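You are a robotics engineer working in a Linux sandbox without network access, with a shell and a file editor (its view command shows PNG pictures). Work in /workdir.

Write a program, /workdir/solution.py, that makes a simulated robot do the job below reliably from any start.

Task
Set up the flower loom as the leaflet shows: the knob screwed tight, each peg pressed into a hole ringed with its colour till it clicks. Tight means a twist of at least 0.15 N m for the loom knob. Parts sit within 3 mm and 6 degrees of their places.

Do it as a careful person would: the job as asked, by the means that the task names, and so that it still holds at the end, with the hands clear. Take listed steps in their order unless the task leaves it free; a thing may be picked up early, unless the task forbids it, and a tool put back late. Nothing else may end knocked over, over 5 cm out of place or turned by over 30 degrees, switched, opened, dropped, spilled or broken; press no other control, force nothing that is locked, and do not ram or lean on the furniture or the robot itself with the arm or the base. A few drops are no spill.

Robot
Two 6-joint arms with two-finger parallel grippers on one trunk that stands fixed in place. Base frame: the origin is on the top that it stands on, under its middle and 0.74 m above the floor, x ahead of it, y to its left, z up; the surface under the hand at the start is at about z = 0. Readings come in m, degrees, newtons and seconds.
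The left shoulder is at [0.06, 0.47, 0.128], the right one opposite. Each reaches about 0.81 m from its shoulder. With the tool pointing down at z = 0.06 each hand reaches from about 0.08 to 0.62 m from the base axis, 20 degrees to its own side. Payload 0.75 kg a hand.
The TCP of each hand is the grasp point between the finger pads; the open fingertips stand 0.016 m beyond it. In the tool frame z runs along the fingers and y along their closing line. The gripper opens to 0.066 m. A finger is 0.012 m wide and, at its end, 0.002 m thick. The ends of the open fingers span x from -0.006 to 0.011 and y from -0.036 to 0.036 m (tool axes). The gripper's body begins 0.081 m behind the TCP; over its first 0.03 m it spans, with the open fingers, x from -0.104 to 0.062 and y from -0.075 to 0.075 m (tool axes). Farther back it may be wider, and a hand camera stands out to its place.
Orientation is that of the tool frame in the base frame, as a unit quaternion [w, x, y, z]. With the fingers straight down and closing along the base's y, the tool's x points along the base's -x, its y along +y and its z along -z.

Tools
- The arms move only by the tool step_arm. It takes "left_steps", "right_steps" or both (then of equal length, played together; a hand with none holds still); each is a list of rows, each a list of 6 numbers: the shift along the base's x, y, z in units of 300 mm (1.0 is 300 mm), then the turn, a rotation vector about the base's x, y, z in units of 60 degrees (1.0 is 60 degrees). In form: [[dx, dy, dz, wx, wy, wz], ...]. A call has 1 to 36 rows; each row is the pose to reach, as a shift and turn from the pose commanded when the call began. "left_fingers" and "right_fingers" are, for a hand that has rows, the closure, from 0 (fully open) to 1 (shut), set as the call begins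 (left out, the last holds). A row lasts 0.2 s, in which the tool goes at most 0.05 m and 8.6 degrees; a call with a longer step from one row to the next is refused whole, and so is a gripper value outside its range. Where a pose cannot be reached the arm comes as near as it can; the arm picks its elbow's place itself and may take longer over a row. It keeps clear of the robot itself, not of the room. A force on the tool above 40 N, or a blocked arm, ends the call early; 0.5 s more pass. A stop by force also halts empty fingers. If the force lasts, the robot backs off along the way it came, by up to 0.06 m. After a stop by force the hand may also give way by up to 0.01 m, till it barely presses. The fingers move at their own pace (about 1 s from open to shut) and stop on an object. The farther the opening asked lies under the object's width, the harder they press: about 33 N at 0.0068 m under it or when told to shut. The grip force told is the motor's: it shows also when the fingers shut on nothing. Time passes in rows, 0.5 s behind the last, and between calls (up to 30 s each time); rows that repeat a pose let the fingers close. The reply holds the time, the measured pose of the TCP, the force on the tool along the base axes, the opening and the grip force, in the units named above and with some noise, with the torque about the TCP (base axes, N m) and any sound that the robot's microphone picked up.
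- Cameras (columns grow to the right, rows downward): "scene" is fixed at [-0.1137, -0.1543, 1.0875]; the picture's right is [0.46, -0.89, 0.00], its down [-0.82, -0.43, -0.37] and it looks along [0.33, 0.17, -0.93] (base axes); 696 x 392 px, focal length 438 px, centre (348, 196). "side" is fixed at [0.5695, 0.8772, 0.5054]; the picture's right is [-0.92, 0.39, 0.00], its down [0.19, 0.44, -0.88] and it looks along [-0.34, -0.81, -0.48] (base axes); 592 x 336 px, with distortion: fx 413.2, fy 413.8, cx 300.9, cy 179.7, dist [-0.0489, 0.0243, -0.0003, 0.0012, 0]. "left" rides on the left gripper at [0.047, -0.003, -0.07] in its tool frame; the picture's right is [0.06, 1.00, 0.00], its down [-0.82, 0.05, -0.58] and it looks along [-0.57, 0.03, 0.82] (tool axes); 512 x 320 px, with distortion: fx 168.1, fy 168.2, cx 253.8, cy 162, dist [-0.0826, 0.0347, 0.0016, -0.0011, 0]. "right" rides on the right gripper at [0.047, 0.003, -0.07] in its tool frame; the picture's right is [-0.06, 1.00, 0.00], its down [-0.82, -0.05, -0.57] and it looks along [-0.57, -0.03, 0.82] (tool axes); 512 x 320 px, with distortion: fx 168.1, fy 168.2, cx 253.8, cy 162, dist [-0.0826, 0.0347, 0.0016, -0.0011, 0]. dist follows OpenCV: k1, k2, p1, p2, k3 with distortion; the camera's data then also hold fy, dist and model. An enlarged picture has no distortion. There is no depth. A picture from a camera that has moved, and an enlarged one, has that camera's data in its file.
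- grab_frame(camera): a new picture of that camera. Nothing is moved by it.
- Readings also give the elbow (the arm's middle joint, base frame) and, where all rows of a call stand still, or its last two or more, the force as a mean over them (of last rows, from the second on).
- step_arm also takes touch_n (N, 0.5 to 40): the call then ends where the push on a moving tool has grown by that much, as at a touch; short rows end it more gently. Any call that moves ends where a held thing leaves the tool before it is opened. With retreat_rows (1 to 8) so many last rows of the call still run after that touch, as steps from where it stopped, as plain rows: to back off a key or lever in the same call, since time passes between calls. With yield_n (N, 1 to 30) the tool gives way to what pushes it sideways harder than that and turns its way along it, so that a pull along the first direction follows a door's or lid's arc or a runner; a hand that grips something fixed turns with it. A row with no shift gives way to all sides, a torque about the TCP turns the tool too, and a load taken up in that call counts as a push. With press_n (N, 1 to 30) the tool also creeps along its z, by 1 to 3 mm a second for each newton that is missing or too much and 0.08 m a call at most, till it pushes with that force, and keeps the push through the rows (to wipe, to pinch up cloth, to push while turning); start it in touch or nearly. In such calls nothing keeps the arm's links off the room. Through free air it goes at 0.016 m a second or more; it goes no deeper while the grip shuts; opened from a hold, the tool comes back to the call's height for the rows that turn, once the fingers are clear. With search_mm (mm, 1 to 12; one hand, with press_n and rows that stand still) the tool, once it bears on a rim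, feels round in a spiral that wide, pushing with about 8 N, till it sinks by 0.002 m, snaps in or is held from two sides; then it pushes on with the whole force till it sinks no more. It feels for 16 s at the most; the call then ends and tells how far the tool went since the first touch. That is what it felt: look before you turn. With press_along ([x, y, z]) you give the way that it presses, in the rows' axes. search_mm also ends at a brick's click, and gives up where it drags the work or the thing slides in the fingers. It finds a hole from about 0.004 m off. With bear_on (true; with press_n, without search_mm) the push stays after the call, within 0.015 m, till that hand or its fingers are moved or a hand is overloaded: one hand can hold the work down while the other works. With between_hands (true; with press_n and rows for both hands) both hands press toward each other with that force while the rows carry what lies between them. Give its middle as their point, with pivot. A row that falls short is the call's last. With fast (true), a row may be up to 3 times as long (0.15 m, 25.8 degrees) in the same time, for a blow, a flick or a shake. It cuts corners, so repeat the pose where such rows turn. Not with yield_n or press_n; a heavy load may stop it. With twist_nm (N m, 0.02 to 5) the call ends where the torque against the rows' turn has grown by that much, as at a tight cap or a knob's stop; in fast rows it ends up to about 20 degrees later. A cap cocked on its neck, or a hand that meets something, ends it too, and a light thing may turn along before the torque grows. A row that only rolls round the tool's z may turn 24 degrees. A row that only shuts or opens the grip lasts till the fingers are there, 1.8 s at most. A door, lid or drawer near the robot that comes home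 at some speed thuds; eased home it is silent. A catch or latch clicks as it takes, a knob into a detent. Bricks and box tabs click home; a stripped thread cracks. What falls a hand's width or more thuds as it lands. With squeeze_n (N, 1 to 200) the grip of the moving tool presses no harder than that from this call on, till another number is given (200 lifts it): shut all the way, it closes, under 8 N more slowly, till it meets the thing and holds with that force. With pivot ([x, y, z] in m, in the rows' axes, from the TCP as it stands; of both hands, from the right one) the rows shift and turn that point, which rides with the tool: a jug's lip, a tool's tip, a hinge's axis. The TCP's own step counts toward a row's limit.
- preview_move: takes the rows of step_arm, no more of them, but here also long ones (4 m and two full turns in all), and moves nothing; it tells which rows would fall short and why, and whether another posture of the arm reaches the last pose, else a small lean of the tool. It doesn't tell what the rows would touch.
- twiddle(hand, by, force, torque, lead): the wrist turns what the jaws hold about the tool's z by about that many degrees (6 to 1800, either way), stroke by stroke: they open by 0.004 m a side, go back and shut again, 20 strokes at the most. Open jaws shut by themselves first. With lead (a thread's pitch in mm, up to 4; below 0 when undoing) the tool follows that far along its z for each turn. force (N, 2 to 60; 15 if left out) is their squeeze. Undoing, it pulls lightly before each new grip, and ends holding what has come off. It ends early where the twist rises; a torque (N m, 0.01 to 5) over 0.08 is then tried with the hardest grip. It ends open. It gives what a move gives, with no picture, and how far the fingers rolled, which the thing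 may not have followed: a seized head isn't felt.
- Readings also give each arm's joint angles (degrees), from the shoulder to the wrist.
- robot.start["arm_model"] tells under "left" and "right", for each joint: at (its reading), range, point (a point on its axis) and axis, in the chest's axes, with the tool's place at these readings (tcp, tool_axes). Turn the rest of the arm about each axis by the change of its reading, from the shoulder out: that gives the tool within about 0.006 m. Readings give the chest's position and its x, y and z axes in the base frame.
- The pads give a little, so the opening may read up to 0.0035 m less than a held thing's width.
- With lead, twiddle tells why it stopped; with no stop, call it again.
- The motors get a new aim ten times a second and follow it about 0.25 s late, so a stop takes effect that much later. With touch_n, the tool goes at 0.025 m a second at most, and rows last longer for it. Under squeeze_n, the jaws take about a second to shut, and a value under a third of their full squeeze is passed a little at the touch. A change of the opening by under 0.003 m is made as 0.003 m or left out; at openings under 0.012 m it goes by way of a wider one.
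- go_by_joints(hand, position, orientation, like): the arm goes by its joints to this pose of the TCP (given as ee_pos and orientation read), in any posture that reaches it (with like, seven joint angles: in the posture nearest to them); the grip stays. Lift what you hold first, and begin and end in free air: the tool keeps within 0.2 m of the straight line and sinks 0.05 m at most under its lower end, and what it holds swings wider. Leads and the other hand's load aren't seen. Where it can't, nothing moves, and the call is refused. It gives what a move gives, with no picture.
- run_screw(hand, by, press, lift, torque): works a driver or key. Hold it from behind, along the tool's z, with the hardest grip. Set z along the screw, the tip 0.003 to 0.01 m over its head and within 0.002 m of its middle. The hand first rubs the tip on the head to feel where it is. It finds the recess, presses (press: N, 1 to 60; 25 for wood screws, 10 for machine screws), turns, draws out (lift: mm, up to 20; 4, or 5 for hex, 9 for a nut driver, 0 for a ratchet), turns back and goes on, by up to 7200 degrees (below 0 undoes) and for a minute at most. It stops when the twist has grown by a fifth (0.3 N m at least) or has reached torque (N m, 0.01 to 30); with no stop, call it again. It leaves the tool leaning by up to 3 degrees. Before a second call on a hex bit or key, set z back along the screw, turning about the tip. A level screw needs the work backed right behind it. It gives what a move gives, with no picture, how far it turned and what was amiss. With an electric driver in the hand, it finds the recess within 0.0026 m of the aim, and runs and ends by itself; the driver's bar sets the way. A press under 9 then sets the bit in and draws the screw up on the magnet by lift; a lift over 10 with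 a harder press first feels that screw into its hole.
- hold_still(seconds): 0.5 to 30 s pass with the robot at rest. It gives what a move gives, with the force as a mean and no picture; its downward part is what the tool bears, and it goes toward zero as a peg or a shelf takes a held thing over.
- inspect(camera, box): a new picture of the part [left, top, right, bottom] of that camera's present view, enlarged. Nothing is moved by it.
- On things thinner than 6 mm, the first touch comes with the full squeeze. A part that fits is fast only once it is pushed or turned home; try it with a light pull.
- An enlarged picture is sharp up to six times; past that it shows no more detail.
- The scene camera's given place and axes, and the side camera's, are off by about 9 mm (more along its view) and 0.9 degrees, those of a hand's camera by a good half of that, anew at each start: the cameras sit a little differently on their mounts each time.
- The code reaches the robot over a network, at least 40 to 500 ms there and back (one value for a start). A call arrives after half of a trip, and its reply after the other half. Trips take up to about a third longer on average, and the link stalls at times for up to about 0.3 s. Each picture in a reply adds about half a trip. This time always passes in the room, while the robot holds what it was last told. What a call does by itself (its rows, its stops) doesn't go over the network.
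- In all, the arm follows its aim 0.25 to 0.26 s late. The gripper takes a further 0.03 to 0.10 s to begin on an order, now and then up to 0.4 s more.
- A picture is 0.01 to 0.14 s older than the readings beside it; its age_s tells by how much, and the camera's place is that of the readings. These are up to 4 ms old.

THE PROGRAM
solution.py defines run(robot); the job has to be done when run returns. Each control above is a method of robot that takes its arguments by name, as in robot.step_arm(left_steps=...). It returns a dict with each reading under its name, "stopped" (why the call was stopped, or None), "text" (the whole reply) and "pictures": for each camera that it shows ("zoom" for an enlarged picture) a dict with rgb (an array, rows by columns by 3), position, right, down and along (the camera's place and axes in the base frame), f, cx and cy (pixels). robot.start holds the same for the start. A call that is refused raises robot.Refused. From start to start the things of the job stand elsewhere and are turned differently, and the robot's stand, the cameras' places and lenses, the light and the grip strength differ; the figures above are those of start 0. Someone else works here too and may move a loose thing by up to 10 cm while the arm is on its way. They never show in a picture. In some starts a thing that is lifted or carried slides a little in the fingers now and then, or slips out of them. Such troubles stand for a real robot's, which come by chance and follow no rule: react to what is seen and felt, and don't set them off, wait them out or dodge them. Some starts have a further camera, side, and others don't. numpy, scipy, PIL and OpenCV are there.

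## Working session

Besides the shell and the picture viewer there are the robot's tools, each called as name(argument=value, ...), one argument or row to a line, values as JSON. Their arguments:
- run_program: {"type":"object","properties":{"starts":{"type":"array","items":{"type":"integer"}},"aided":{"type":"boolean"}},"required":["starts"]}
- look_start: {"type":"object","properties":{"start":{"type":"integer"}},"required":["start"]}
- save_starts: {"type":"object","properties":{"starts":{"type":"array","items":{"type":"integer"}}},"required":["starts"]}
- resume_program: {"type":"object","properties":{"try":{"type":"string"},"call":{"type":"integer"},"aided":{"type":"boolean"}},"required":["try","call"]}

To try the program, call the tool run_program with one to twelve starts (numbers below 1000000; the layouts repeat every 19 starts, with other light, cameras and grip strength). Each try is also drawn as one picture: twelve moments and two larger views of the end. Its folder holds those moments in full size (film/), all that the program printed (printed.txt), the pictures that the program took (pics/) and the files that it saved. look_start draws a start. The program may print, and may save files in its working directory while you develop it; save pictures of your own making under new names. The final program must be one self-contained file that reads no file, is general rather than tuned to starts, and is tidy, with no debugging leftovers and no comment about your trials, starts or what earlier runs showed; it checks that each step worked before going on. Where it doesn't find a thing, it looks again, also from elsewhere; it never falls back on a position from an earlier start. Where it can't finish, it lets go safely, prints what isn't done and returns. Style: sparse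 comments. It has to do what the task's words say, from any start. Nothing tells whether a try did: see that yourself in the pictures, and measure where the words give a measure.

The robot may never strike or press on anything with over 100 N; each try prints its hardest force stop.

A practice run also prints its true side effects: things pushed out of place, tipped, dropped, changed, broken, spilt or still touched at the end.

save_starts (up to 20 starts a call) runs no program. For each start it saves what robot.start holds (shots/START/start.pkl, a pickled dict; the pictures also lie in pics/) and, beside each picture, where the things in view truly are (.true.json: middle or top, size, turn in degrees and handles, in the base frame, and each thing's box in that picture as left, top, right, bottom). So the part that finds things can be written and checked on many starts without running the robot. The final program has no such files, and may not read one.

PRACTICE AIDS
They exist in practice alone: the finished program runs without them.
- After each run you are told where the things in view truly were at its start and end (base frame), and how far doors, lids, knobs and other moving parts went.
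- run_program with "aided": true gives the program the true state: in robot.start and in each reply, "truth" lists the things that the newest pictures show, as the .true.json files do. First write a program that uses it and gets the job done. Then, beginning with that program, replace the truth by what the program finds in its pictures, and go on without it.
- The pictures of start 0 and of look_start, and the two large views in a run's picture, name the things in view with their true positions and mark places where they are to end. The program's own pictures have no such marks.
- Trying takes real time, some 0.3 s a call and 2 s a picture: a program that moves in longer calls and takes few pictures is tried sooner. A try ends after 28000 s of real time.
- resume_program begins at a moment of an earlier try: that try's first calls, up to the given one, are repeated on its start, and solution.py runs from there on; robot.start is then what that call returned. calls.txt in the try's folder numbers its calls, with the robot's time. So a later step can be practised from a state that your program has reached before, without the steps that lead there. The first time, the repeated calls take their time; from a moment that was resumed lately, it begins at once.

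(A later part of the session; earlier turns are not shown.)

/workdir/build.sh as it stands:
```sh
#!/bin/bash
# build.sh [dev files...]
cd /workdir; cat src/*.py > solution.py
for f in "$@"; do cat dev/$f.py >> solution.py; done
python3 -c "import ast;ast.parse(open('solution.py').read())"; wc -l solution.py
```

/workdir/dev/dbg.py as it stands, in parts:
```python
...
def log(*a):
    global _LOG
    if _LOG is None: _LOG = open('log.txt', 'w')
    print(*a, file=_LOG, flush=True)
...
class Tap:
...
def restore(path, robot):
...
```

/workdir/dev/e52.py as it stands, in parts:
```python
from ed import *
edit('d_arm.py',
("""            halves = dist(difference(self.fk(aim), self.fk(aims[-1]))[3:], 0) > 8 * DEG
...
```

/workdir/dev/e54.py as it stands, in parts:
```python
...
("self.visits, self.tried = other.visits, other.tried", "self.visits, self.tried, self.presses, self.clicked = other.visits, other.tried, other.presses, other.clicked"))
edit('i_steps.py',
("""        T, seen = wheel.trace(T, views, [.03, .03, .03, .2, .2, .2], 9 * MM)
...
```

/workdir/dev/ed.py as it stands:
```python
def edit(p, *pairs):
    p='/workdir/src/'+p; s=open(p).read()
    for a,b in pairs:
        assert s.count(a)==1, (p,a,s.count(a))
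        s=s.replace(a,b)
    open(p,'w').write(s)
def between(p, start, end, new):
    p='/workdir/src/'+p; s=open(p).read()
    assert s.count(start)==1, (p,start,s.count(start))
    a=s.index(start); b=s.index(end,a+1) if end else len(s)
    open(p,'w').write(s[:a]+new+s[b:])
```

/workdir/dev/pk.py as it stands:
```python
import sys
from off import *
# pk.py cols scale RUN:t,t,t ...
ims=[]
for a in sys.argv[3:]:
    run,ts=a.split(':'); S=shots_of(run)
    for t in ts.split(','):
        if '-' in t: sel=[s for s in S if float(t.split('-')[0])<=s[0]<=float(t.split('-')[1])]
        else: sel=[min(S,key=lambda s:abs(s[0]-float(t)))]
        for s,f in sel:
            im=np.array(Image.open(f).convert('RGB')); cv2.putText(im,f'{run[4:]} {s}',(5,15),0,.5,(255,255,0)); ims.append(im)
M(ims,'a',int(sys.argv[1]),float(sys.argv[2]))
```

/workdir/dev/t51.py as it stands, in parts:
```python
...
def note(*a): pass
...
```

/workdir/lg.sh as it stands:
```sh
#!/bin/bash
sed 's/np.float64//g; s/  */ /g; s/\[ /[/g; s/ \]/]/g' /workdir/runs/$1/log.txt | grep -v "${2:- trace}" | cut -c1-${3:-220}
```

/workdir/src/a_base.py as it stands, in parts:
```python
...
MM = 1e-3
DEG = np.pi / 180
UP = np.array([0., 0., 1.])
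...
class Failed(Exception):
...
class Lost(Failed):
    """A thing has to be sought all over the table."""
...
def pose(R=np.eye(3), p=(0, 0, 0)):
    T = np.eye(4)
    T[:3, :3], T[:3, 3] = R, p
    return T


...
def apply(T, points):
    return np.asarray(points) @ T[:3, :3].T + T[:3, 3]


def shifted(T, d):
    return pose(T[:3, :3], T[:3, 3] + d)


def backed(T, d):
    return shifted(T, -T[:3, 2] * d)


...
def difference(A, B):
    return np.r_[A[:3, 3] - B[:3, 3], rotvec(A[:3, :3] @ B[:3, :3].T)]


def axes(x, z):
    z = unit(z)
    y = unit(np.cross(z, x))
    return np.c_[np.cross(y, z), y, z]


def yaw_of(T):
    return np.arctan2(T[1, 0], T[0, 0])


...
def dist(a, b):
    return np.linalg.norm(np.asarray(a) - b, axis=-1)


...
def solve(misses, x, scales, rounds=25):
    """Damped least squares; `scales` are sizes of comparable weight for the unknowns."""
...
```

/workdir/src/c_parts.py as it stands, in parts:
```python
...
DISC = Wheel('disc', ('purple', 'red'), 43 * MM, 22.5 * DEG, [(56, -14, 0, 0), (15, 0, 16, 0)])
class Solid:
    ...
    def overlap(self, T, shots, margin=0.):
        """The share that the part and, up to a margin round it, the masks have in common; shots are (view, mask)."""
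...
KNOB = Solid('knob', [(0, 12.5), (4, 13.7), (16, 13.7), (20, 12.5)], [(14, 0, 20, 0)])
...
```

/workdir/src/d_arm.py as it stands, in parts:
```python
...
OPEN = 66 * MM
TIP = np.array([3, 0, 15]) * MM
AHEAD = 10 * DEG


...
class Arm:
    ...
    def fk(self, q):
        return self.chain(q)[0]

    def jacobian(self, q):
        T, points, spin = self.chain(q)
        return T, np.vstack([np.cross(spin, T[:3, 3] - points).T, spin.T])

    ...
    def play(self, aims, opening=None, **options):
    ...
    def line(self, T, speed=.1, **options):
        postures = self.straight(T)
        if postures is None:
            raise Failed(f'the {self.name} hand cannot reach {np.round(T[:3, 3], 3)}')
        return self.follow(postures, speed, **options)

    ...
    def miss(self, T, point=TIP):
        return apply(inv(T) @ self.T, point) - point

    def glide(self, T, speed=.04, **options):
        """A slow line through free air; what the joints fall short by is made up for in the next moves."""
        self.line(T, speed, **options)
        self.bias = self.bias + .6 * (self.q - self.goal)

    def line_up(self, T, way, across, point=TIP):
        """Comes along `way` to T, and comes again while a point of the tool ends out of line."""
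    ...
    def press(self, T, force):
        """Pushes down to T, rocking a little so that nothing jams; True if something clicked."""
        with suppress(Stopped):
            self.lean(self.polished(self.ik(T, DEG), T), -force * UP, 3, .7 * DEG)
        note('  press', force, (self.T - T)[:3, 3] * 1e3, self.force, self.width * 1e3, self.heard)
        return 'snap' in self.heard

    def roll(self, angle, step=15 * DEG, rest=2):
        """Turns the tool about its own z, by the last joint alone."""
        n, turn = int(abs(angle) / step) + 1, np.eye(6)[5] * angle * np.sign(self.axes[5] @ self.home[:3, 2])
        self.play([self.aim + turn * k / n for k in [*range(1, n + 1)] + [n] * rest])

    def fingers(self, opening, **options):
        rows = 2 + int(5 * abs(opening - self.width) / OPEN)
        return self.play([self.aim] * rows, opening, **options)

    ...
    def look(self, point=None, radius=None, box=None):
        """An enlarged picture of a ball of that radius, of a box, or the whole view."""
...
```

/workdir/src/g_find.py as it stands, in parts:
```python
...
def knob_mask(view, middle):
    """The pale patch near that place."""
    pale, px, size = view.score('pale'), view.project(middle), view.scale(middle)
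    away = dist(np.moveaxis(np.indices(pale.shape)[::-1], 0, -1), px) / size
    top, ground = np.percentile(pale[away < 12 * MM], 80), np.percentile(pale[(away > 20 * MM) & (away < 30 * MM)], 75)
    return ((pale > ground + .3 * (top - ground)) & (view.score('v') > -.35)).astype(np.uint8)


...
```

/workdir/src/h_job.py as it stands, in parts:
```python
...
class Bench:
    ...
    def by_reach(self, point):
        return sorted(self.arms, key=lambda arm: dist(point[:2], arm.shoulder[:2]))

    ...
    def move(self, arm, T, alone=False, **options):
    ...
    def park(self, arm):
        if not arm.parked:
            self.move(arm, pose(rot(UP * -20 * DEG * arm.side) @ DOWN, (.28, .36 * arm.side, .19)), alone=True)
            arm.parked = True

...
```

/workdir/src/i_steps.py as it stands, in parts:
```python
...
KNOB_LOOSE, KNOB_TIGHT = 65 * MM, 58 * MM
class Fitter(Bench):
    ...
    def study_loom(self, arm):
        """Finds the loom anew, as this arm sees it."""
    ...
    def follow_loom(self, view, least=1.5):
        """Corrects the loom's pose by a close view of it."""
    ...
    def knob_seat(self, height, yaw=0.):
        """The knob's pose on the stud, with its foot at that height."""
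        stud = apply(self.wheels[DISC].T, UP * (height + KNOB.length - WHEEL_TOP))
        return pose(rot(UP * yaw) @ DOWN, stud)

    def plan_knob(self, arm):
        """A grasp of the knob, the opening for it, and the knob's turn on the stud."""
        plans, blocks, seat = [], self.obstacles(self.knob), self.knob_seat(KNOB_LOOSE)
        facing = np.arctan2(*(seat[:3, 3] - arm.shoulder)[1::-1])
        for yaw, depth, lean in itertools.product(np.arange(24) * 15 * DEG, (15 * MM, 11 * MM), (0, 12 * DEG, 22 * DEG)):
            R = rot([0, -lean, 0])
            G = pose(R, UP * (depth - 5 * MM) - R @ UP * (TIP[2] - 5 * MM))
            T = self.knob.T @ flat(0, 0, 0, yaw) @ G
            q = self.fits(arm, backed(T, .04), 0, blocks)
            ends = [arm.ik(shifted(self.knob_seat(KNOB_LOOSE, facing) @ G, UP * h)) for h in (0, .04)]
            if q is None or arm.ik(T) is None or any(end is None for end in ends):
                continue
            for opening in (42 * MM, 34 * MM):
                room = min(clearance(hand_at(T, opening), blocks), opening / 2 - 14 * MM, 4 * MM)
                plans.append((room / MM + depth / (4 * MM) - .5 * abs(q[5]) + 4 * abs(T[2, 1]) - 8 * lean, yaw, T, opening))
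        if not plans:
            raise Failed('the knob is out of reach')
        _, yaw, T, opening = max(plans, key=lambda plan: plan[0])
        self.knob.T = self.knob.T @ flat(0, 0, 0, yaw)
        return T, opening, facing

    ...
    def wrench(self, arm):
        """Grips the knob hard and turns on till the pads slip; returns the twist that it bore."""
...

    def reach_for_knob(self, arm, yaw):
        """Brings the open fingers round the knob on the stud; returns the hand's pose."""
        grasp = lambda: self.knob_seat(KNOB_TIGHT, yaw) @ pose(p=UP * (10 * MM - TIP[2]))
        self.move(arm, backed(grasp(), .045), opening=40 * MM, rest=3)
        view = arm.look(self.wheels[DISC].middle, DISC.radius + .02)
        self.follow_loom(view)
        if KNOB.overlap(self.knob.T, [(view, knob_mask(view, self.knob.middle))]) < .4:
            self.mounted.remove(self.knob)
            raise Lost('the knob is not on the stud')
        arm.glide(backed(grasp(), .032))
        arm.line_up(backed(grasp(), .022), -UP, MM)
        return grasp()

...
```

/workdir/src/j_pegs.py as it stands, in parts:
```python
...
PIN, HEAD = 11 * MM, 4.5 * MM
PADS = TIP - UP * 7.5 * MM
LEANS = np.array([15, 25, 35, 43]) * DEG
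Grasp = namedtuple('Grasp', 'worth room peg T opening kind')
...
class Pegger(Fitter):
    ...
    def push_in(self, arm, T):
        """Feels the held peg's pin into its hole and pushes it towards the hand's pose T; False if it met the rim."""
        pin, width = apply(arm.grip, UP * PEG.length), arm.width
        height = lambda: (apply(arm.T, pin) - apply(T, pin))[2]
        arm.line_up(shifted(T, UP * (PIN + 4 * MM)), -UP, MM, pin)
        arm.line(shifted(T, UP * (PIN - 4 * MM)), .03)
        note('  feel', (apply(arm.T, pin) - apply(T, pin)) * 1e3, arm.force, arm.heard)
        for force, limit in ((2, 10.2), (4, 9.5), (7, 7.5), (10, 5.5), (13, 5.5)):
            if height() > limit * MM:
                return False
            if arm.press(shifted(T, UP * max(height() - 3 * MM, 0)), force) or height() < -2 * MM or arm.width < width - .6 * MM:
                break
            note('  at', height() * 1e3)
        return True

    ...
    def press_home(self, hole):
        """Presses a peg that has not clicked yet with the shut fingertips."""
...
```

```bash
cd /workdir && cat > dev/x_z.py <<'E'
def _z(J, tag):
    r = J.robot.grab_frame(camera='scene')
    print(tag, [(t['name'], t['centre'], t['tilt'], t['foot_top_z']) for t in r['truth'] if 'peg' in t['name'] and t['centre'][2] > .04] if isinstance(r['truth'], list) else r['truth'])
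def run(robot):
    J = restore('/workdir/runs/043_start26/purple4.pkl', Tap(robot))
    _z(J, 'before')
    hole = [h for h in J.seated if h[1] == 6][0]
    J.seated[hole].presses = 1
    try: J.press_home(hole)
    except Exception as e: print(repr(e))
    print('heard', [a.heard for a in J.arms], J.seated[hole].clicked)
    for a in J.arms: J.park(a)
    _z(J, 'after')
E
./build.sh dbg x_z
```

```text
2342 solution.py
```

resume_program(
  try="043_start26",
  call=494,
  aided=true,
)

```text
start 26: the program ran to its end; ended at 952 s after 15 calls; force stops 0; side effects: none; picture: runs/044_start26/film.png
truly, at the start (base frame, m): loom base middle [0.37, 0.012, 0.035], turned 36.0 degrees; loom ring middle [0.458, 0.348, 0.013], turned -84.0 degrees; loom disc middle [0.462, -0.309, 0.021], turned -70.0 degrees; loom knob middle [0.331, -0.421, 0.013], turned -146.0 degrees; loom peg middle [0.226, -0.201, 0.01], turned 24.0 degrees; loom peg middle [0.458, 0.203, 0.008], turned -49.0 degrees; loom peg middle [0.065, 0.22, 0.006], turned -88.0 degrees; loom peg middle [0.345, -0.262, 0.012], turned 18.0 degrees; loom peg middle [0.281, 0.22, 0.012], turned -77.0 degrees; loom peg middle [0.43, -0.418, 0.008], turned -85.0 degrees; loom peg middle [0.314, -0.244, 0.012], turned 13.0 degrees; loom peg middle [0.266, 0.384, 0.03], turned -45.0 degrees; loom peg middle [0.165, 0.214, 0.006], turned 118.0 degrees; loom peg middle [0.518, -0.407, 0.008], turned -64.0 degrees; loom peg middle [0.248, 0.224, 0.012], turned 115.0 degrees; loom peg middle [0.146, -0.269, 0.006], turned -134.0 degrees
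truly, at the end (base frame, m): loom base middle [0.371, 0.012, 0.035], turned 35.0 degrees; loom ring middle [0.37, 0.013, 0.035], turned -145.0 degrees; loom disc middle [0.371, 0.013, 0.043], turned -55.0 degrees; loom knob middle [0.371, 0.012, 0.068], turned -76.0 degrees; loom peg middle [0.226, -0.201, 0.01], turned 23.0 degrees; loom peg middle [0.458, 0.204, 0.008], turned -48.0 degrees; loom peg middle [0.065, 0.22, 0.006], turned -88.0 degrees; loom peg middle [0.345, -0.262, 0.012], turned 19.0 degrees; loom peg middle [0.28, 0.221, 0.012], turned -77.0 degrees; loom peg middle [0.43, -0.418, 0.008], turned -82.0 degrees; loom peg middle [0.314, -0.244, 0.012], turned 13.0 degrees; loom peg middle [0.266, 0.385, 0.03], turned -45.0 degrees; loom peg middle [0.407, -0.011, 0.055], turned 21.0 degrees; loom peg middle [0.519, -0.407, 0.008], turned -65.0 degrees; loom peg middle [0.347, -0.024, 0.055], turned 24.0 degrees; loom peg middle [0.146, -0.269, 0.006], turned -134.0 degrees
before [('loom peg', [0.347, -0.024, 0.055], 1, [0.031, 0.079]), ('loom peg', [0.334, 0.036, 0.055], 0, [0.032, 0.079])]
heard ['heard: snap', ''] False
after [('loom peg', [0.407, -0.011, 0.055], 1, [0.031, 0.079]), ('loom peg', [0.347, -0.024, 0.055], 1, [0.031, 0.079])]
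```

```bash
cd /workdir/dev && python3 - <<'E'
from ed import *
edit('../src/j_pegs.py' if False else 'j_pegs' , ) if False else None
E
cat ed.py; cat > t52.py <<'E'
from off import *
for run in sys.argv[1:]:
    names=[l.split()[2] for l in open(f'/workdir/runs/{run}/log.txt') if ' saved ' in l]
    P=None; out=[]
    for n in names:
        J=restore(f'/workdir/runs/{run}/{n}.pkl',None)
        p=np.r_[J.base[:2,3]*1e3,yaw_of(J.base)/DEG]
        if P is not None and (dist(p[:2],P[:2])>3.5 or abs(p[2]-P[2])>2): out.append(f'{n} {p-P}')
        if P is None: p0=p
        P=p
    print(run,p0,'total',P-p0,*out)
E
python3 t52.py $(ls ../runs | grep '^04[23]_')
```

```text
def edit(p, *pairs):
    p='/workdir/src/'+p; s=open(p).read()
    for a,b in pairs:
        assert s.count(a)==1, (p,a,s.count(a))
        s=s.replace(a,b)
    open(p,'w').write(s)
def between(p, start, end, new):
    p='/workdir/src/'+p; s=open(p).read()
    assert s.count(start)==1, (p,start,s.count(start))
    a=s.index(start); b=s.index(end,a+1) if end else len(s)
    open(p,'w').write(s[:a]+new+s[b:])
042_start13 [340.53  29.27  16.49] total [ 2.06  1.02 -0.62] disc [-3.36 -1.02 -0.43] screw_the_knob_tight [ 4.41  2.01 -0.58] red4 [3.41 1.41 0.53] teal1 [-3.17 -1.8  -0.53] check_the_pegs [3.39 1.37 0.67]
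042_start14 [288.21 -37.03 -22.67] total [-0.24  3.33  0.4 ] red3 [-0.12 -0.54  2.11]
042_start15 [400.05  17.28  20.61] total [  3.44  -5.01 -11.33] disc [-2.13 -2.92 -0.44] screw_the_knob_tight [  6.85  -2.98 -10.8 ] yellow4 [ 2.58  2.71 -0.28]
042_start16 [222.39  -8.88 -25.41] total [-0.84  4.61 -0.95] yellow4 [-0.17 -1.68  2.11]
042_start17 [272.51  17.23 -35.96] total [ 0.33  0.84 -0.71]
042_start18 [343.47 -51.03  12.72] total [-4.16  4.79 -1.51] screw_the_knob_tight [-2.97  2.83 -0.72]
043_start20 [286.06  -0.64  27.19] total [ 3.96 21.94 -1.53] screw_the_knob_tight [ 2.5  22.12 -0.99]
043_start22 [219.8  -37.58  -6.95] total [ 1.48  6.2  -1.7 ] screw_the_knob_tight [ 1.24  5.79 -1.42] teal4 [ 1.3  -3.33  0.64] yellow1 [-0.76  3.68 -0.79] yellow4 [ 0.38 -3.78  0.63]
043_start23 [328.47 -23.14   5.52] total [ -4.55 -15.6   -3.69] screw_the_knob_tight [ -4.76 -13.    -2.37]
043_start25 [239.    -2.78  -8.38] total [ -8.55 -33.38  -2.19] screw_the_knob_tight [ -8.27 -28.96  -2.67]
043_start26 [368.86  11.41  36.01] total [-0.01  0.78 -1.03]
043_start27 [391.39 -63.01   9.87] total [-3.41  0.53 -2.01]
```

```bash
cd /workdir && for r in 043_start25 043_start20 043_start23; do echo $r; ./lg.sh $r | awk '/STEP screw/{f=1} /saved screw/{f=0} f' | cut -c1-110; done
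```

```text
043_start25
 318.8 STEP screw the knob tight
 323.8 follow [-0.7 -0.4 0.1 -0. -0.1 -0.1]
 335.4 stroke 1 27.7 [1. -0.1 -1.9] 0.06
 348.2 stroke 2 27.7 [0.7 -1. -3.6] 0.02
 361.2 stroke 3 27.5 [-0. -0.4 0.] 0.04
 372.4 stroke 4 27.4 [0.4 -0.5 1.7] 0.02
 385.0 stroke 5 27.4 [0.2 1.6 7.] 0.05
 398.0 stroke 6 27.5 [-0.5 0.8 -2.9] -0.0
 410.3 stroke 7 27.5 [0.9 -0.4 -2.1] 0.06
 422.5 stroke 8 27.5 [3.2 -2.4 -1.6] 0.04
 435.0 stroke 9 27.4 [-1.2 0.6 0.8] 0.01
 440.4 wrench [4.3 4.3 1.8] 
 451.3 STOPPED step_arm stopped in row 6 (right hand): the held thing left the tool; the commanded pose is now
 459.7 follow [-2.6 6.7 0.3 0.1 0.1 -0.5]
 472.1 stroke 11 27.2 [-4. 1.9 -2.9] 0.01
 481.0 STOPPED step_arm stopped in row 2 (right hand): the held thing left the tool; the commanded pose is now
 495.8 follow [-3.2 -15.2 -0.4 -0. -0.1 -0.2]
 508.0 STOPPED step_arm stopped in row 19 (right hand): the held thing left the tool; the commanded pose is no
 521.2 follow [0.5 -3.7 0.1 0. 0. -0.6]
 532.9 STOPPED step_arm stopped in row 19 (right hand): the held thing left the tool; the commanded pose is no
 546.0 follow [0.4 -3.9 -0. 0. 0. -0.4]
 558.5 stroke 14 25.9 [-4.6 2.3 -1.9] 0.14
 567.2 STOPPED step_arm stopped in row 2 (right hand): the held thing left the tool; the commanded pose is now
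 581.8 follow [-1.9 -11.6 0. -0. 0. -0.6]
 594.0 stroke 15 27.5 [-0.3 -0.3 -2.1] 0.13
 600.2 wrench [29.4 36.8 27.5] 
 608.5 studied ring [230.8 -35.6 44.] 0.68 -10.56
 608.5 studied disc [230.9 -35.9 44.2] 0.44 12.04
043_start20
 393.1 STEP screw the knob tight
 398.5 follow [-0.9 -0.9 0.4 0.1 -0.1 -0.]
 412.2 stroke 1 27.5 [0.6 -0. -2.8] 0.03
 426.4 stroke 2 27.5 [0.8 -1.2 -4.4] 0.01
 440.6 stroke 3 27.5 [0.6 -0.1 -1.9] 0.03
 453.6 STOPPED step_arm stopped in row 19 (right hand): the held thing left the tool; the commanded pose is no
 468.4 follow [1. 0.7 0.1 0. -0. -0.3]
 482.7 stroke 5 27.5 [0.1 0.2 -3.7] 0.08
 497.2 stroke 6 27.5 [0.3 -1.1 -3.9] 0.01
 509.1 STOPPED step_arm stopped in row 7 (right hand): the held thing left the tool; the commanded pose is now
 519.1 follow [1.9 12.6 0.2 0.1 -0. -0.]
 533.6 stroke 8 27.5 [-0.5 0.9 -3.8] 0.06
 547.7 stroke 9 27.8 [0.5 -2.2 -3.9] 0.04
 554.8 wrench [5.1 8. 2.4] 
 567.9 STOPPED step_arm stopped in row 6 (right hand): the held thing left the tool; the commanded pose is now
 577.2 follow [0.1 8.4 -0.1 -0. -0. -0.4]
 594.5 stroke 11 27.5 [0.5 0.9 -2.8] 0.06
 602.0 wrench [4.4 4.2 6.3] 
 616.5 stroke 12 27.5 [3.2 -1.3 2.6] 0.04
 623.6 wrench [29.1 36.4 29.2] 
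 633.6 studied ring [289.3 20.5 45.1] 0.88 -63.61
 633.6 studied disc [289. 20.6 45.4] 0.8 -41.12
043_start23
 355.0 STEP screw the knob tight
 360.2 follow [-0.4 -0.2 -0.2 0. -0.1 0.]
 373.1 stroke 1 27.5 [0.1 -0.7 -1.6] 0.1
 386.6 stroke 2 27.3 [-0.3 0.2 -3.3] 0.08
 400.2 stroke 3 27.5 [-0.5 -0.4 -2.1] 0.01
 412.4 stroke 4 27.3 [-1.4 -0.4 -0.1] 0.07
 424.6 stroke 5 27.3 [-1.1 0.2 2.7] 0.03
 438.1 stroke 6 27.5 [-1.4 -0. 3.1] 0.06
 451.5 stroke 7 27.5 [-1.5 0.6 3.1] 0.04
 465.1 stroke 8 27.5 [-0.4 -0.3 -3.4] 0.04
 478.5 stroke 9 27.3 [-0.6 1.3 -4.2] 0.05
 485.2 wrench [0.4 4.9 3.9] 
 499.6 stroke 10 27.3 [-2.7 2.4 1.6] 0.09
 509.7 STOPPED step_arm stopped in row 2 (right hand): the held thing left the tool; the commanded pose is now
 525.2 follow [-4.6 -12.8 -0.2 0.2 0.1 -2.2]
 538.8 stroke 11 27.3 [-0.8 -0.1 -1.] 0.09
 545.5 wrench [28.8 34.3 36.5] 
 554.5 studied ring [324.6 -38.8 41.1] 0.35 -88.0
 554.5 studied disc [324.3 -39.1 41.4] 0.52 24.54
```

```bash
cd /workdir/dev && cp -r ../src src_043 && python3 - <<'E'
from ed import *
between('d_arm.py','    def roll(self','    def fingers(self','''    def roll(self, angle, step=8 * DEG, rest=2):
        """Turns the tool by its last joint, while the softest joints keep the middle of the pads in place."""
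        n, turn = int(abs(angle) / step) + 1, np.eye(6)[5] * angle * np.sign(self.axes[5] @ self.home[:3, 2])
        T, J = self.jacobian(self.aim)
        give = (J[:3] / self.STIFFNESS).T
        aims = [self.aim + turn * k / n for k in [*range(1, n + 1)] + [n] * rest]
        self.play([q + give @ np.linalg.solve(J[:3] @ give, apply(T - self.fk(q), PADS)) for q in aims])

''')
edit('d_arm.py',("TIP = np.array([3, 0, 15]) * MM\n","TIP = np.array([3, 0, 15]) * MM\nPADS = TIP - UP * 7.5 * MM\n"))
edit('j_pegs.py',("PADS = TIP - UP * 7.5 * MM\n",""),
("""            if arm.press(shifted(T, UP * max(height() - 3 * MM, 0)), force) or height() < -2 * MM or arm.width < width - .6 * MM:
                break
""","""            if arm.press(deeper(), force):
                return arm.press(deeper(), max(force, 7))
            if height() < -2 * MM or arm.width < width - .6 * MM:
                break
"""),
("""        height = lambda: (apply(arm.T, pin) - apply(T, pin))[2]
""","""        height = lambda: (apply(arm.T, pin) - apply(T, pin))[2]
        deeper = lambda: shifted(T, UP * max(height() - 3 * MM, 0))
"""))
edit('i_steps.py',("R @ UP * (TIP[2] - 5 * MM))","R @ (TIP - UP * 5 * MM))"))
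between('i_steps.py','    def reach_for_knob',None,'''    def knob_grasp(self, yaw):
        return self.knob_seat(KNOB_TIGHT, yaw) @ pose(p=UP * 11 * MM - TIP)

    def reach_for_knob(self, arm, yaw):
        """Brings the open fingers round the knob on the stud."""
        self.move(arm, backed(self.knob_grasp(yaw), .045), opening=40 * MM, rest=3)
        view = arm.look(self.wheels[DISC].middle, DISC.radius + .02)
        self.follow_loom(view)
        if KNOB.overlap(self.knob.T, [(view, knob_mask(view, self.knob.middle))]) < .4:
            self.mounted.remove(self.knob)
            raise Lost('the knob is not on the stud')
        arm.glide(backed(self.knob_grasp(yaw), .032))
        arm.line_up(backed(self.knob_grasp(yaw), .022), -UP, MM)
        arm.glide(self.knob_grasp(yaw))

    def tighten_knob(self):
        """Runs the knob down with a grip so light that it slips before the loom turns, then tightens it."""
        arm, stroke = self.by_reach(self.knob.middle)[0], 240 * DEG
        yaw = np.arctan2(*(self.knob.middle - arm.shoulder)[1::-1]) + stroke / 2
        self.reach_for_knob(arm, yaw)
        for _ in range(18):
            self.strokes += 1
            try:
                self.follow_loom(arm.look(self.wheels[DISC].middle, DISC.radius + .02), .8)
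                G = self.knob_grasp(yaw)
                note('  before', arm.miss(G) * 1e3)
                for _ in range(2):
                    if dist(arm.miss(G) * [1, .7, .6], 0) > 1.3 * MM:
                        arm.glide(G)
                note('  then', arm.miss(G) * 1e3)
                arm.fingers(0, squeeze_n=min(max(self.strokes / 2 - 2, 4.5), 8))
                arm.roll(stroke)
                note('stroke', self.strokes, arm.width * 1e3, (apply(arm.T, TIP) - apply(G, TIP)) * 1e3, arm.twist)
                self.tight = self.strokes > 8 and self.wrench(arm) > .22
                arm.fingers(40 * MM, squeeze_n=200)
            except Stopped:
                arm.fingers(40 * MM, squeeze_n=200)
                arm.line(shifted(arm.T, UP * .04))
                self.reach_for_knob(arm, yaw)
                continue
            if self.tight:
                arm.line(shifted(arm.T, UP * .04))
                self.knob.T = self.knob_seat(KNOB_TIGHT)
                return self.study_loom(arm)
            arm.roll(difference(G, arm.fk(arm.goal))[3:] @ G[:3, 2] % -(2 * np.pi))
        raise Failed('the knob does not get tight')
''')
E
echo "LAST='screw the knob tight'" > x_last.py; cd ..; ./build.sh dbg x_last
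```

```text
2343 solution.py
```

run_program(
  starts=[20,22,23,25,15,19],
)

```text
start 20: the program ran to its end; ended at 673 s after 282 calls; force stops 0; side effects: none; picture: runs/045_start20/film.png
truly, at the start (base frame, m): loom base middle [0.293, -0.001, 0.035], turned 27.0 degrees; loom ring middle [0.413, 0.32, 0.013], turned -90.0 degrees; loom disc middle [0.421, -0.233, 0.021], turned -147.0 degrees; loom knob middle [0.24, -0.404, 0.013], turned -12.0 degrees; loom peg middle [0.147, -0.26, 0.006], turned 47.0 degrees; loom peg middle [0.285, 0.207, 0.01], turned -76.0 degrees; loom peg middle [0.202, 0.239, 0.006], turned 165.0 degrees; loom peg middle [0.491, -0.355, 0.012], turned 61.0 degrees; loom peg middle [0.24, 0.392, 0.032], turned -90.0 degrees; loom peg middle [0.255, -0.193, 0.012], turned 86.0 degrees; loom peg middle [0.5, -0.398, 0.01], turned -84.0 degrees; loom peg middle [0.297, 0.433, 0.009], turned 135.0 degrees; loom peg middle [0.087, 0.202, 0.006], turned -17.0 degrees; loom peg middle [0.326, -0.176, 0.008], turned 100.0 degrees; loom peg middle [0.258, 0.35, 0.03], turned 91.0 degrees; loom peg middle [0.199, -0.29, 0.006], turned 76.0 degrees
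truly, at the end (base frame, m): loom base middle [0.29, -0.004, 0.035], turned 25.0 degrees; loom ring middle [0.29, -0.004, 0.035], turned -155.0 degrees; loom disc middle [0.29, -0.004, 0.043], turned -155.0 degrees; loom knob middle [0.29, -0.004, 0.068], turned 61.0 degrees; loom peg middle [0.147, -0.26, 0.006], turned 47.0 degrees; loom peg middle [0.285, 0.207, 0.01], turned -75.0 degrees; loom peg middle [0.202, 0.239, 0.006], turned 165.0 degrees; loom peg middle [0.491, -0.355, 0.012], turned 61.0 degrees; loom peg middle [0.24, 0.392, 0.032], turned -90.0 degrees; loom peg middle [0.255, -0.193, 0.012], turned 86.0 degrees; loom peg middle [0.5, -0.398, 0.01], turned -84.0 degrees; loom peg middle [0.297, 0.433, 0.009], turned 135.0 degrees; loom peg middle [0.087, 0.202, 0.006], turned -17.0 degrees; loom peg middle [0.326, -0.176, 0.008], turned 99.0 degrees; loom peg middle [0.258, 0.35, 0.03], turned 91.0 degrees; loom peg middle [0.199, -0.29, 0.006], turned 76.0 degrees

start 22: the program ran to its end; ended at 695 s after 342 calls; force stops 0; side effects: none; picture: runs/045_start22/film.png
truly, at the start (base frame, m): loom base middle [0.213, -0.037, 0.035], turned -7.0 degrees; loom ring middle [0.456, 0.326, 0.013], turned 128.0 degrees; loom disc middle [0.411, -0.275, 0.021], turned 177.0 degrees; loom knob middle [0.296, -0.227, 0.014], turned 179.0 degrees; loom peg middle [0.045, -0.162, 0.006], turned -32.0 degrees; loom peg middle [0.269, 0.213, 0.012], turned -6.0 degrees; loom peg middle [0.079, 0.187, 0.006], turned 91.0 degrees; loom peg middle [0.396, -0.447, 0.01], turned -14.0 degrees; loom peg middle [0.246, 0.376, 0.012], turned -86.0 degrees; loom peg middle [0.415, -0.407, 0.012], turned 154.0 degrees; loom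 peg middle [0.264, -0.469, 0.006], turned -122.0 degrees; loom peg middle [0.164, 0.377, 0.006], turned -107.0 degrees; loom peg middle [0.124, 0.202, 0.006], turned 121.0 degrees; loom peg middle [0.465, -0.41, 0.01], turned -59.0 degrees; loom peg middle [0.242, 0.215, 0.032], turned -91.0 degrees; loom peg middle [0.069, -0.239, 0.006], turned -149.0 degrees
truly, at the end (base frame, m): loom base middle [0.206, -0.058, 0.035], turned -8.0 degrees; loom ring middle [0.206, -0.058, 0.035], turned 82.0 degrees; loom disc middle [0.206, -0.058, 0.043], turned -98.0 degrees; loom knob middle [0.206, -0.058, 0.068], turned -52.0 degrees; loom peg middle [0.045, -0.162, 0.006], turned -32.0 degrees; loom peg middle [0.269, 0.213, 0.012], turned -6.0 degrees; loom peg middle [0.079, 0.187, 0.006], turned 91.0 degrees; loom peg middle [0.396, -0.447, 0.01], turned -14.0 degrees; loom peg middle [0.246, 0.376, 0.012], turned -86.0 degrees; loom peg middle [0.415, -0.407, 0.012], turned 154.0 degrees; loom peg middle [0.264, -0.469, 0.006], turned -122.0 degrees; loom peg middle [0.164, 0.377, 0.006], turned -107.0 degrees; loom peg middle [0.124, 0.202, 0.006], turned 121.0 degrees; loom peg middle [0.465, -0.41, 0.01], turned -59.0 degrees; loom peg middle [0.242, 0.215, 0.032], turned -91.0 degrees; loom peg middle [0.069, -0.239, 0.006], turned -149.0 degrees
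Could not put on the knob this time: the knob is not where it was.

start 23: the program ran to its end; ended at 597 s after 272 calls; force stops 0; side effects: none; picture: runs/045_start23/film.png
truly, at the start (base frame, m): loom base middle [0.321, -0.025, 0.035], turned -85.0 degrees; loom ring middle [0.366, 0.355, 0.013], turned 68.0 degrees; loom disc middle [0.358, -0.229, 0.021], turned -4.0 degrees; loom knob middle [0.303, -0.452, 0.014], turned 152.0 degrees; loom peg middle [0.129, -0.219, 0.006], turned -129.0 degrees; loom peg middle [0.35, 0.215, 0.012], turned -162.0 degrees; loom peg middle [0.158, 0.28, 0.008], turned 144.0 degrees; loom peg middle [0.191, -0.191, 0.006], turned 114.0 degrees; loom peg middle [0.215, 0.296, 0.012], turned 6.0 degrees; loom peg middle [0.304, -0.372, 0.012], turned 117.0 degrees; loom peg middle [0.263, -0.419, 0.012], turned 38.0 degrees; loom peg middle [0.299, 0.215, 0.012], turned -14.0 degrees; loom peg middle [0.01, 0.249, 0.006], turned 168.0 degrees; loom peg middle [0.237, -0.457, 0.008], turned -133.0 degrees; loom peg middle [0.251, 0.195, 0.01], turned -52.0 degrees; loom peg middle [0.004, -0.302, 0.006], turned 105.0 degrees
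truly, at the end (base frame, m): loom base middle [0.315, -0.032, 0.035], turned -87.0 degrees; loom ring middle [0.315, -0.032, 0.035], turned 3.0 degrees; loom disc middle [0.315, -0.032, 0.043], turned 3.0 degrees; loom knob middle [0.315, -0.032, 0.068], turned -141.0 degrees; loom peg middle [0.129, -0.219, 0.006], turned -129.0 degrees; loom peg middle [0.35, 0.215, 0.012], turned -162.0 degrees; loom peg middle [0.158, 0.28, 0.008], turned 144.0 degrees; loom peg middle [0.191, -0.191, 0.006], turned 114.0 degrees; loom peg middle [0.215, 0.296, 0.012], turned 6.0 degrees; loom peg middle [0.304, -0.372, 0.012], turned 117.0 degrees; loom peg middle [0.263, -0.419, 0.012], turned 38.0 degrees; loom peg middle [0.299, 0.215, 0.012], turned -14.0 degrees; loom peg middle [0.01, 0.249, 0.006], turned 168.0 degrees; loom peg middle [0.251, 0.195, 0.01], turned -52.0 degrees; loom peg middle [0.004, -0.302, 0.006], turned 105.0 degrees; loom peg middle [0.47, -0.326, 0.01], turned -80.0 degrees

start 25: the program ran to its end; ended at 651 s after 333 calls; force stops 0; side effects: none; picture: runs/045_start25/film.png
truly, at the start (base frame, m): loom base middle [0.241, -0.004, 0.035], turned 172.0 degrees; loom ring middle [0.449, 0.403, 0.013], turned 119.0 degrees; loom disc middle [0.445, -0.204, 0.021], turned 23.0 degrees; loom knob middle [0.463, -0.34, 0.016], turned -114.0 degrees; loom peg middle [0.105, -0.231, 0.006], turned -69.0 degrees; loom peg middle [0.208, 0.392, 0.006], turned 169.0 degrees; loom peg middle [0.117, 0.24, 0.006], turned -67.0 degrees; loom peg middle [0.342, -0.292, 0.012], turned 86.0 degrees; loom peg middle [0.378, 0.211, 0.01], turned -78.0 degrees; loom peg middle [0.391, -0.3, 0.012], turned 1.0 degrees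; loom peg middle [0.328, -0.349, 0.012], turned 63.0 degrees; loom peg middle [0.363, 0.247, 0.012], turned -56.0 degrees; loom peg middle [0.224, 0.145, 0.006], turned 88.0 degrees; loom peg middle [0.393, -0.356, 0.012], turned 147.0 degrees; loom peg middle [0.312, 0.283, 0.012], turned 3.0 degrees; loom peg middle [0.173, -0.207, 0.006], turned 26.0 degrees
truly, at the end (base frame, m): loom base middle [0.233, -0.016, 0.035], turned 169.0 degrees; loom ring middle [0.233, -0.016, 0.035], turned 79.0 degrees; loom disc middle [0.233, -0.016, 0.043], turned 78.0 degrees; loom knob middle [0.233, -0.016, 0.068], turned -78.0 degrees; loom peg middle [0.105, -0.231, 0.006], turned -69.0 degrees; loom peg middle [0.208, 0.392, 0.006], turned 169.0 degrees; loom peg middle [0.117, 0.24, 0.006], turned -67.0 degrees; loom peg middle [0.342, -0.291, 0.012], turned 86.0 degrees; loom peg middle [0.378, 0.211, 0.01], turned -78.0 degrees; loom peg middle [0.391, -0.3, 0.012], turned 1.0 degrees; loom peg middle [0.328, -0.349, 0.012], turned 63.0 degrees; loom peg middle [0.363, 0.247, 0.012], turned -56.0 degrees; loom peg middle [0.224, 0.145, 0.006], turned 88.0 degrees; loom peg middle [0.393, -0.356, 0.012], turned 147.0 degrees; loom peg middle [0.312, 0.283, 0.012], turned 3.0 degrees; loom peg middle [0.173, -0.207, 0.006], turned 26.0 degrees
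Could not put on the disc this time: the right arm was stopped: stopped in row 8 (right hand): the held thing left the tool; the commanded pose is now the measured one.
Could not clear the right hand this time: the disc slipped out of the right hand.

start 15: the program ran to its end; ended at 1002 s after 506 calls; force stops 0; side effects: none; picture: runs/045_start15/film.png
truly, at the start (base frame, m): loom base middle [0.396, 0.019, 0.035], turned 111.0 degrees; loom ring middle [0.465, 0.356, 0.013], turned 17.0 degrees; loom disc middle [0.384, -0.256, 0.021], turned -54.0 degrees; loom knob middle [0.322, -0.377, 0.016], turned -77.0 degrees; loom peg middle [0.058, -0.178, 0.006], turned -146.0 degrees; loom peg middle [0.24, 0.434, 0.009], turned 114.0 degrees; loom peg middle [0.23, 0.203, 0.006], turned -87.0 degrees; loom peg middle [0.216, -0.396, 0.01], turned -121.0 degrees; loom peg middle [0.352, 0.209, 0.01], turned -118.0 degrees; loom peg middle [0.464, -0.365, 0.012], turned -167.0 degrees; loom peg middle [0.286, -0.173, 0.008], turned 17.0 degrees; loom peg middle [0.262, 0.281, 0.012], turned 0.0 degrees; loom peg middle [0.133, 0.199, 0.006], turned -49.0 degrees; loom peg middle [0.524, -0.197, 0.006], turned 4.0 degrees; loom peg middle [0.284, 0.248, 0.032], turned -90.0 degrees; loom peg middle [0.1, -0.227, 0.006], turned 165.0 degrees
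truly, at the end (base frame, m): loom base middle [0.389, 0.025, 0.035], turned 109.0 degrees; loom ring middle [0.389, 0.025, 0.035], turned 19.0 degrees; loom disc middle [0.389, 0.025, 0.043], turned -70.0 degrees; loom knob middle [0.335, -0.018, 0.056], turned 130.0 degrees; loom peg middle [0.058, -0.178, 0.006], turned -146.0 degrees; loom peg middle [0.24, 0.434, 0.009], turned 139.0 degrees; loom peg middle [0.23, 0.203, 0.006], turned -87.0 degrees; loom peg middle [0.221, -0.413, 0.006], turned -83.0 degrees; loom peg middle [0.352, 0.209, 0.01], turned -119.0 degrees; loom peg middle [0.486, -0.338, 0.006], turned -22.0 degrees; loom peg middle [0.212, -0.134, 0.006], turned -31.0 degrees; loom peg middle [0.262, 0.281, 0.012], turned 0.0 degrees; loom peg middle [0.133, 0.199, 0.006], turned -49.0 degrees; loom peg middle [0.318, -0.174, 0.006], turned -5.0 degrees; loom peg middle [0.284, 0.249, 0.032], turned -90.0 degrees; loom peg middle [0.1, -0.227, 0.006], turned 165.0 degrees
Could not screw the knob tight this time: the knob is not on the stud.
Could not put on the knob this time: the right arm was stopped: stopped in row 3 (right hand): the held thing left the tool; the commanded pose is now the measured one.
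Could not put on the knob this time: the knob is not where it was.
Could not put on the knob this time: the loom is not where it was.
Could not put on the knob this time: the left hand has no room to look at [0.  0.5 0. ].
Could not put on the knob this time: the left hand has no room to look at [0.  0.5 0. ].
Could not put on the knob this time: the left hand has no room to look at [0.  0.5 0. ].
Could not put on the knob this time: the left hand has no room to look at [0.  0.5 0. ].

start 19: the program ran to its end; ended at 612 s after 308 calls; force stops 0; side effects: none; picture: runs/045_start19/film.png
truly, at the start (base frame, m): loom base middle [0.306, 0.009, 0.035], turned -107.0 degrees; loom ring middle [0.418, 0.292, 0.013], turned 171.0 degrees; loom disc middle [0.4, -0.213, 0.021], turned -15.0 degrees; loom knob middle [0.462, -0.316, 0.016], turned 44.0 degrees; loom peg middle [0.174, -0.169, 0.006], turned 8.0 degrees; loom peg middle [0.428, 0.431, 0.01], turned -56.0 degrees; loom peg middle [0.13, 0.282, 0.006], turned -138.0 degrees; loom peg middle [0.377, -0.304, 0.012], turned -106.0 degrees; loom peg middle [0.375, 0.434, 0.009], turned 58.0 degrees; loom peg middle [0.261, -0.24, 0.012], turned -6.0 degrees; loom peg middle [0.347, -0.419, 0.006], turned 77.0 degrees; loom peg middle [0.242, 0.208, 0.006], turned -2.0 degrees; loom peg middle [0.139, 0.202, 0.006], turned 10.0 degrees; loom peg middle [0.31, -0.303, 0.012], turned -13.0 degrees; loom peg middle [0.305, 0.246, 0.012], turned -180.0 degrees; loom peg middle [0.091, -0.227, 0.006], turned 129.0 degrees
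truly, at the end (base frame, m): loom base middle [0.311, 0.002, 0.035], turned -108.0 degrees; loom ring middle [0.311, 0.002, 0.035], turned 162.0 degrees; loom disc middle [0.311, 0.002, 0.043], turned -18.0 degrees; loom knob middle [0.311, 0.002, 0.068], turned -123.0 degrees; loom peg middle [0.174, -0.169, 0.006], turned 8.0 degrees; loom peg middle [0.428, 0.431, 0.01], turned -55.0 degrees; loom peg middle [0.13, 0.282, 0.006], turned -138.0 degrees; loom peg middle [0.377, -0.304, 0.012], turned -106.0 degrees; loom peg middle [0.375, 0.434, 0.009], turned 56.0 degrees; loom peg middle [0.261, -0.24, 0.012], turned -6.0 degrees; loom peg middle [0.347, -0.419, 0.006], turned 77.0 degrees; loom peg middle [0.242, 0.208, 0.006], turned -2.0 degrees; loom peg middle [0.139, 0.202, 0.006], turned 10.0 degrees; loom peg middle [0.31, -0.303, 0.012], turned -13.0 degrees; loom peg middle [0.305, 0.246, 0.012], turned 180.0 degrees; loom peg middle [0.091, -0.227, 0.006], turned 129.0 degrees
```

```bash
cd /workdir && for r in 045_start15; do echo $r; ./lg.sh $r | awk '/STEP put on the knob/{f=1} f' | grep -v "  before\|studied" | cut -c1-150 | head -90; done
```

```text
045_start15
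 284.4 STEP put on the knob
 301.7 knob 3 [325.2 -379.5 15.8] [24.7 -1.8 -96.9] 0.82
 301.7 knob [324.6 -379.6 15.6] [-0.5 1.2 -100.] 2.21
 314.6 take knob [-0.4 0.3 -0.9] width 26.6 [-0.7 0.3 -0.5]
 324.8 follow [0.3 0.2 -0.1 0.1 -0. 0.]
 330.6 press 2 [-0.2 -1. 0.1] [-3.7 -4.9 3.3] 26.6 
 330.6 knob at [-0.4 -1. 0.1]
 335.1 saved knob call 191
 335.1 STEP screw the knob tight
 343.1 follow [-0.1 1.2 2. -0.1 -0.1 0.1]
 348.6 follow [-0.4 0.2 0.1 0. 0. -0.]
 348.6 before [-1.5 -1.5 0.6]
 350.0 then [0.3 0.6 -1.]
 359.8 stroke 1 27.4 [-0.6 -1.4 5.8] -0.04
 368.2 follow [0.2 -0.2 -0.1 -0. -0. -0.]
 368.2 before [2.4 -0. -5.1]
 370.9 then [-1.9 -0.2 2.5]
 381.5 stroke 2 7.0 [-3.7 0.5 -7.5] 0.08
 391.0 follow [-0.5 0.6 -0.3 0. 0. -0.5]
 391.0 before [-0.1 -0.5 7.3]
 393.6 then [-0.1 -0.2 1.2]
 404.4 stroke 3 7.3 [-1.3 1.5 2.] 0.07
 413.9 follow [-0.8 1.4 0.4 -0. 0. -0.6]
 413.9 before [1.5 -0.5 -3.1]
 415.3 then [-0.2 1.3 0.1]
 426.1 stroke 4 7.3 [-1.2 1.4 3.] 0.04
 435.4 follow [-1. 1. -0.3 -0. -0. -0.]
 435.4 before [0.4 0.2 -5.6]
 436.8 then [-0.5 -0.1 -0.9]
 446.8 STOPPED step_arm stopped in row 26 (left hand): the held thing left the tool; the commanded pose is now the measured one
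 459.5 follow [-0.9 1.1 0.2 0. 0. -0.]
 459.5 FAILED Lost('the knob is not on the stud')
 463.7 STEP look round
 542.6 pegs before 0
 655.0 stock [4, 4, 4, 4] [285.9 -248.6 15.]
 655.0 saved look_round_655 call 335
 655.0 STEP put on the knob
 680.1 knob 3 [287.9 -249.2 19.8] [10.8 -60.4 -79.] 0.63
 680.1 knob [284.1 -252.1 20.2] [21.3 36.9 -90.5] 0.85
 697.5 STOPPED step_arm stopped in row 3 (right hand): the held thing left the tool; the commanded pose is now the measured one
 697.5 FAILED Stopped('the right arm was stopped: stopped in row 3 (right hand): the held thing left the tool; the commanded pose is now the measured 
 705.9 STEP put on the knob
 724.6 knob 3 [277.9 -253.4 32.9] [-2.6 45. -89.3] 0.22
 724.6 knob [277.6 -253.7 32.9] [2.7 -1.5 -100.] 0.77
 724.6 FAILED Lost('the knob is not where it was')
 730.3 STEP look round
 810.4 stock [4, 4, 4, 4] [297. -242.2 14.9]
 810.4 saved look_round_810 call 410
 810.4 STEP put on the knob
 836.4 knob 3 [300. -245.3 16.3] [3.1 -76.5 -64.3] 0.7
 836.4 knob [297.7 -248.6 9.6] [-4.7 4.8 -99.8] 0.99
 850.1 take knob [0.6 0.9 -0.4] width 21.6 [-0.6 0.6 0.3]
 860.5 follow [-3.1 2. 0.6 0.4 0.1 -0.7]
 860.5 FAILED Lost('the loom is not where it was')
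 882.4 STEP look round
 958.4 pegs red [320.7 -167.3 5.6] [4.3 97.2 23.2] before 0
 958.4 stock [4, 4, 4, 4] [31.2 451. 15.2]
 958.4 saved look_round_958 call 484
 958.4 STEP put on the knob
 965.1 FAILED Failed('the left hand has no room to look at [0. 0.5 0.]')
 971.5 STEP put on the knob
 977.5 FAILED Failed('the left hand has no room to look at [0. 0.5 0.]')
 983.9 STEP put on the knob
 989.8 FAILED Failed('the left hand has no room to look at [0. 0.5 0.]')
 996.2 STEP put on the knob
1002.2 FAILED Failed('the left hand has no room to look at [0. 0.5 0.]')
1002.2 END cpu 169.16 MB 558
```

```bash
cd /workdir && for r in 045_start22 045_start25; do echo $r; ./lg.sh $r | awk '/STEP screw/{f=1} f' | awk '/follow/{f=$3" "$4} /then/{t=$3" "$4" "$5} /stroke/{print f,"|",t,"|",$0} /wrench|STOP/{print}' | cut -c1-120; done
```

```text
045_start22
[-0.2 -0.3 | [0.9 0.6 0.7] |  493.4 stroke 1 27.2 [0.1 -1.4 -3.4] 0.08
[-0.1 -1.3 | [-1.2 0. 0.6] |  514.2 stroke 2 27.6 [0.6 -2.7 0.3] 0.09
[-0.6 -1.5 | [-0. -0.3 -2.] |  534.0 stroke 3 27.4 [0.1 -2.7 1.1] 0.06
[-0.9 -1.8 | [-0.2 -0.8 -0.5] |  553.4 stroke 4 27.6 [0. -2.5 0.5] 0.03
[-0.6 -1.8 | [-0.5 0.5 -0.1] |  574.1 stroke 5 27.6 [0.7 -1.8 1.4] 0.07
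[0. -1.2 | [0.6 -0.3 -1.] |  593.7 stroke 6 27.6 [0.6 -1.3 0.8] 0.09
[-0.1 -0.7 | [0.3 -0.2 -1.5] |  612.1 stroke 7 27.6 [-0.3 0.4 2.1] 0.06
[-0.1 -0.2 | [-0.4 -0.2 -0.8] |  632.8 stroke 8 27.6 [-0.5 -0.4 -0.2] 0.05
[-0.3 -0.9 | [0.5 -0.2 0.8] |  652.2 stroke 9 27.6 [0.4 -3.5 -1.9] 0.08
 658.5 wrench [5.9 9.3 6.] 
[-0.4 -2.9 | [-0.8 0.8 1.6] |  680.1 stroke 10 27.6 [0.3 -2.2 -0.1] 0.07
 687.0 wrench [25.2 28.4 27.4 40.6] 
045_start25
[0. 0.1 | [-0.1 1.7 0.2] |  446.1 stroke 1 27.4 [0.9 -3.9 -4.1] 0.03
[-0.6 -2.4 | [-0.7 0.2 0.6] |  465.1 stroke 2 27.5 [0.4 -3.5 0.7] 0.06
[-0.4 -2.7 | [-0.3 -0.7 -0.] |  484.1 stroke 3 27.5 [-0.4 -0.3 1.3] 0.13
 502.9 STOPPED step_arm stopped in row 30 (right hand): the held thing left the tool; the commanded pose is now the meas
[0.1 0.1 | [0. 1.4 -0.6] |  530.9 stroke 5 27.5 [0.6 -1.8 -2.7] 0.07
[-0.1 -1.9 | [-1.4 0.6 0.3] |  551.3 stroke 6 27.5 [0.8 -1.7 1.3] 0.05
[-0.3 -1.2 | [-0.1 0.4 -1.5] |  571.5 stroke 7 27.7 [-0.5 1.3 0.4] 0.03
[-0.3 0.1 | [-0.6 0.5 1.8] |  590.5 stroke 8 27.5 [0.6 -3.7 -5.6] 0.08
[-0.4 -3. | [0.7 -0.2 0.4] |  610.6 stroke 9 27.5 [-0. -0.7 0.] 0.07
 616.1 wrench [3.1 -1.7 1.3] 
[0. -1.9 | [-0.3 0.7 0.2] |  636.7 stroke 10 27.7 [1.8 1.2 2.7] 0.02
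 643.2 wrench [22. 27.9 33.1 33.3] 
```

```bash
cd /workdir && python3 dev/pk.py 3 0.8 045_start15:343,348.6,368.2,391,459.5,535-543
```

```text
(no output)
```

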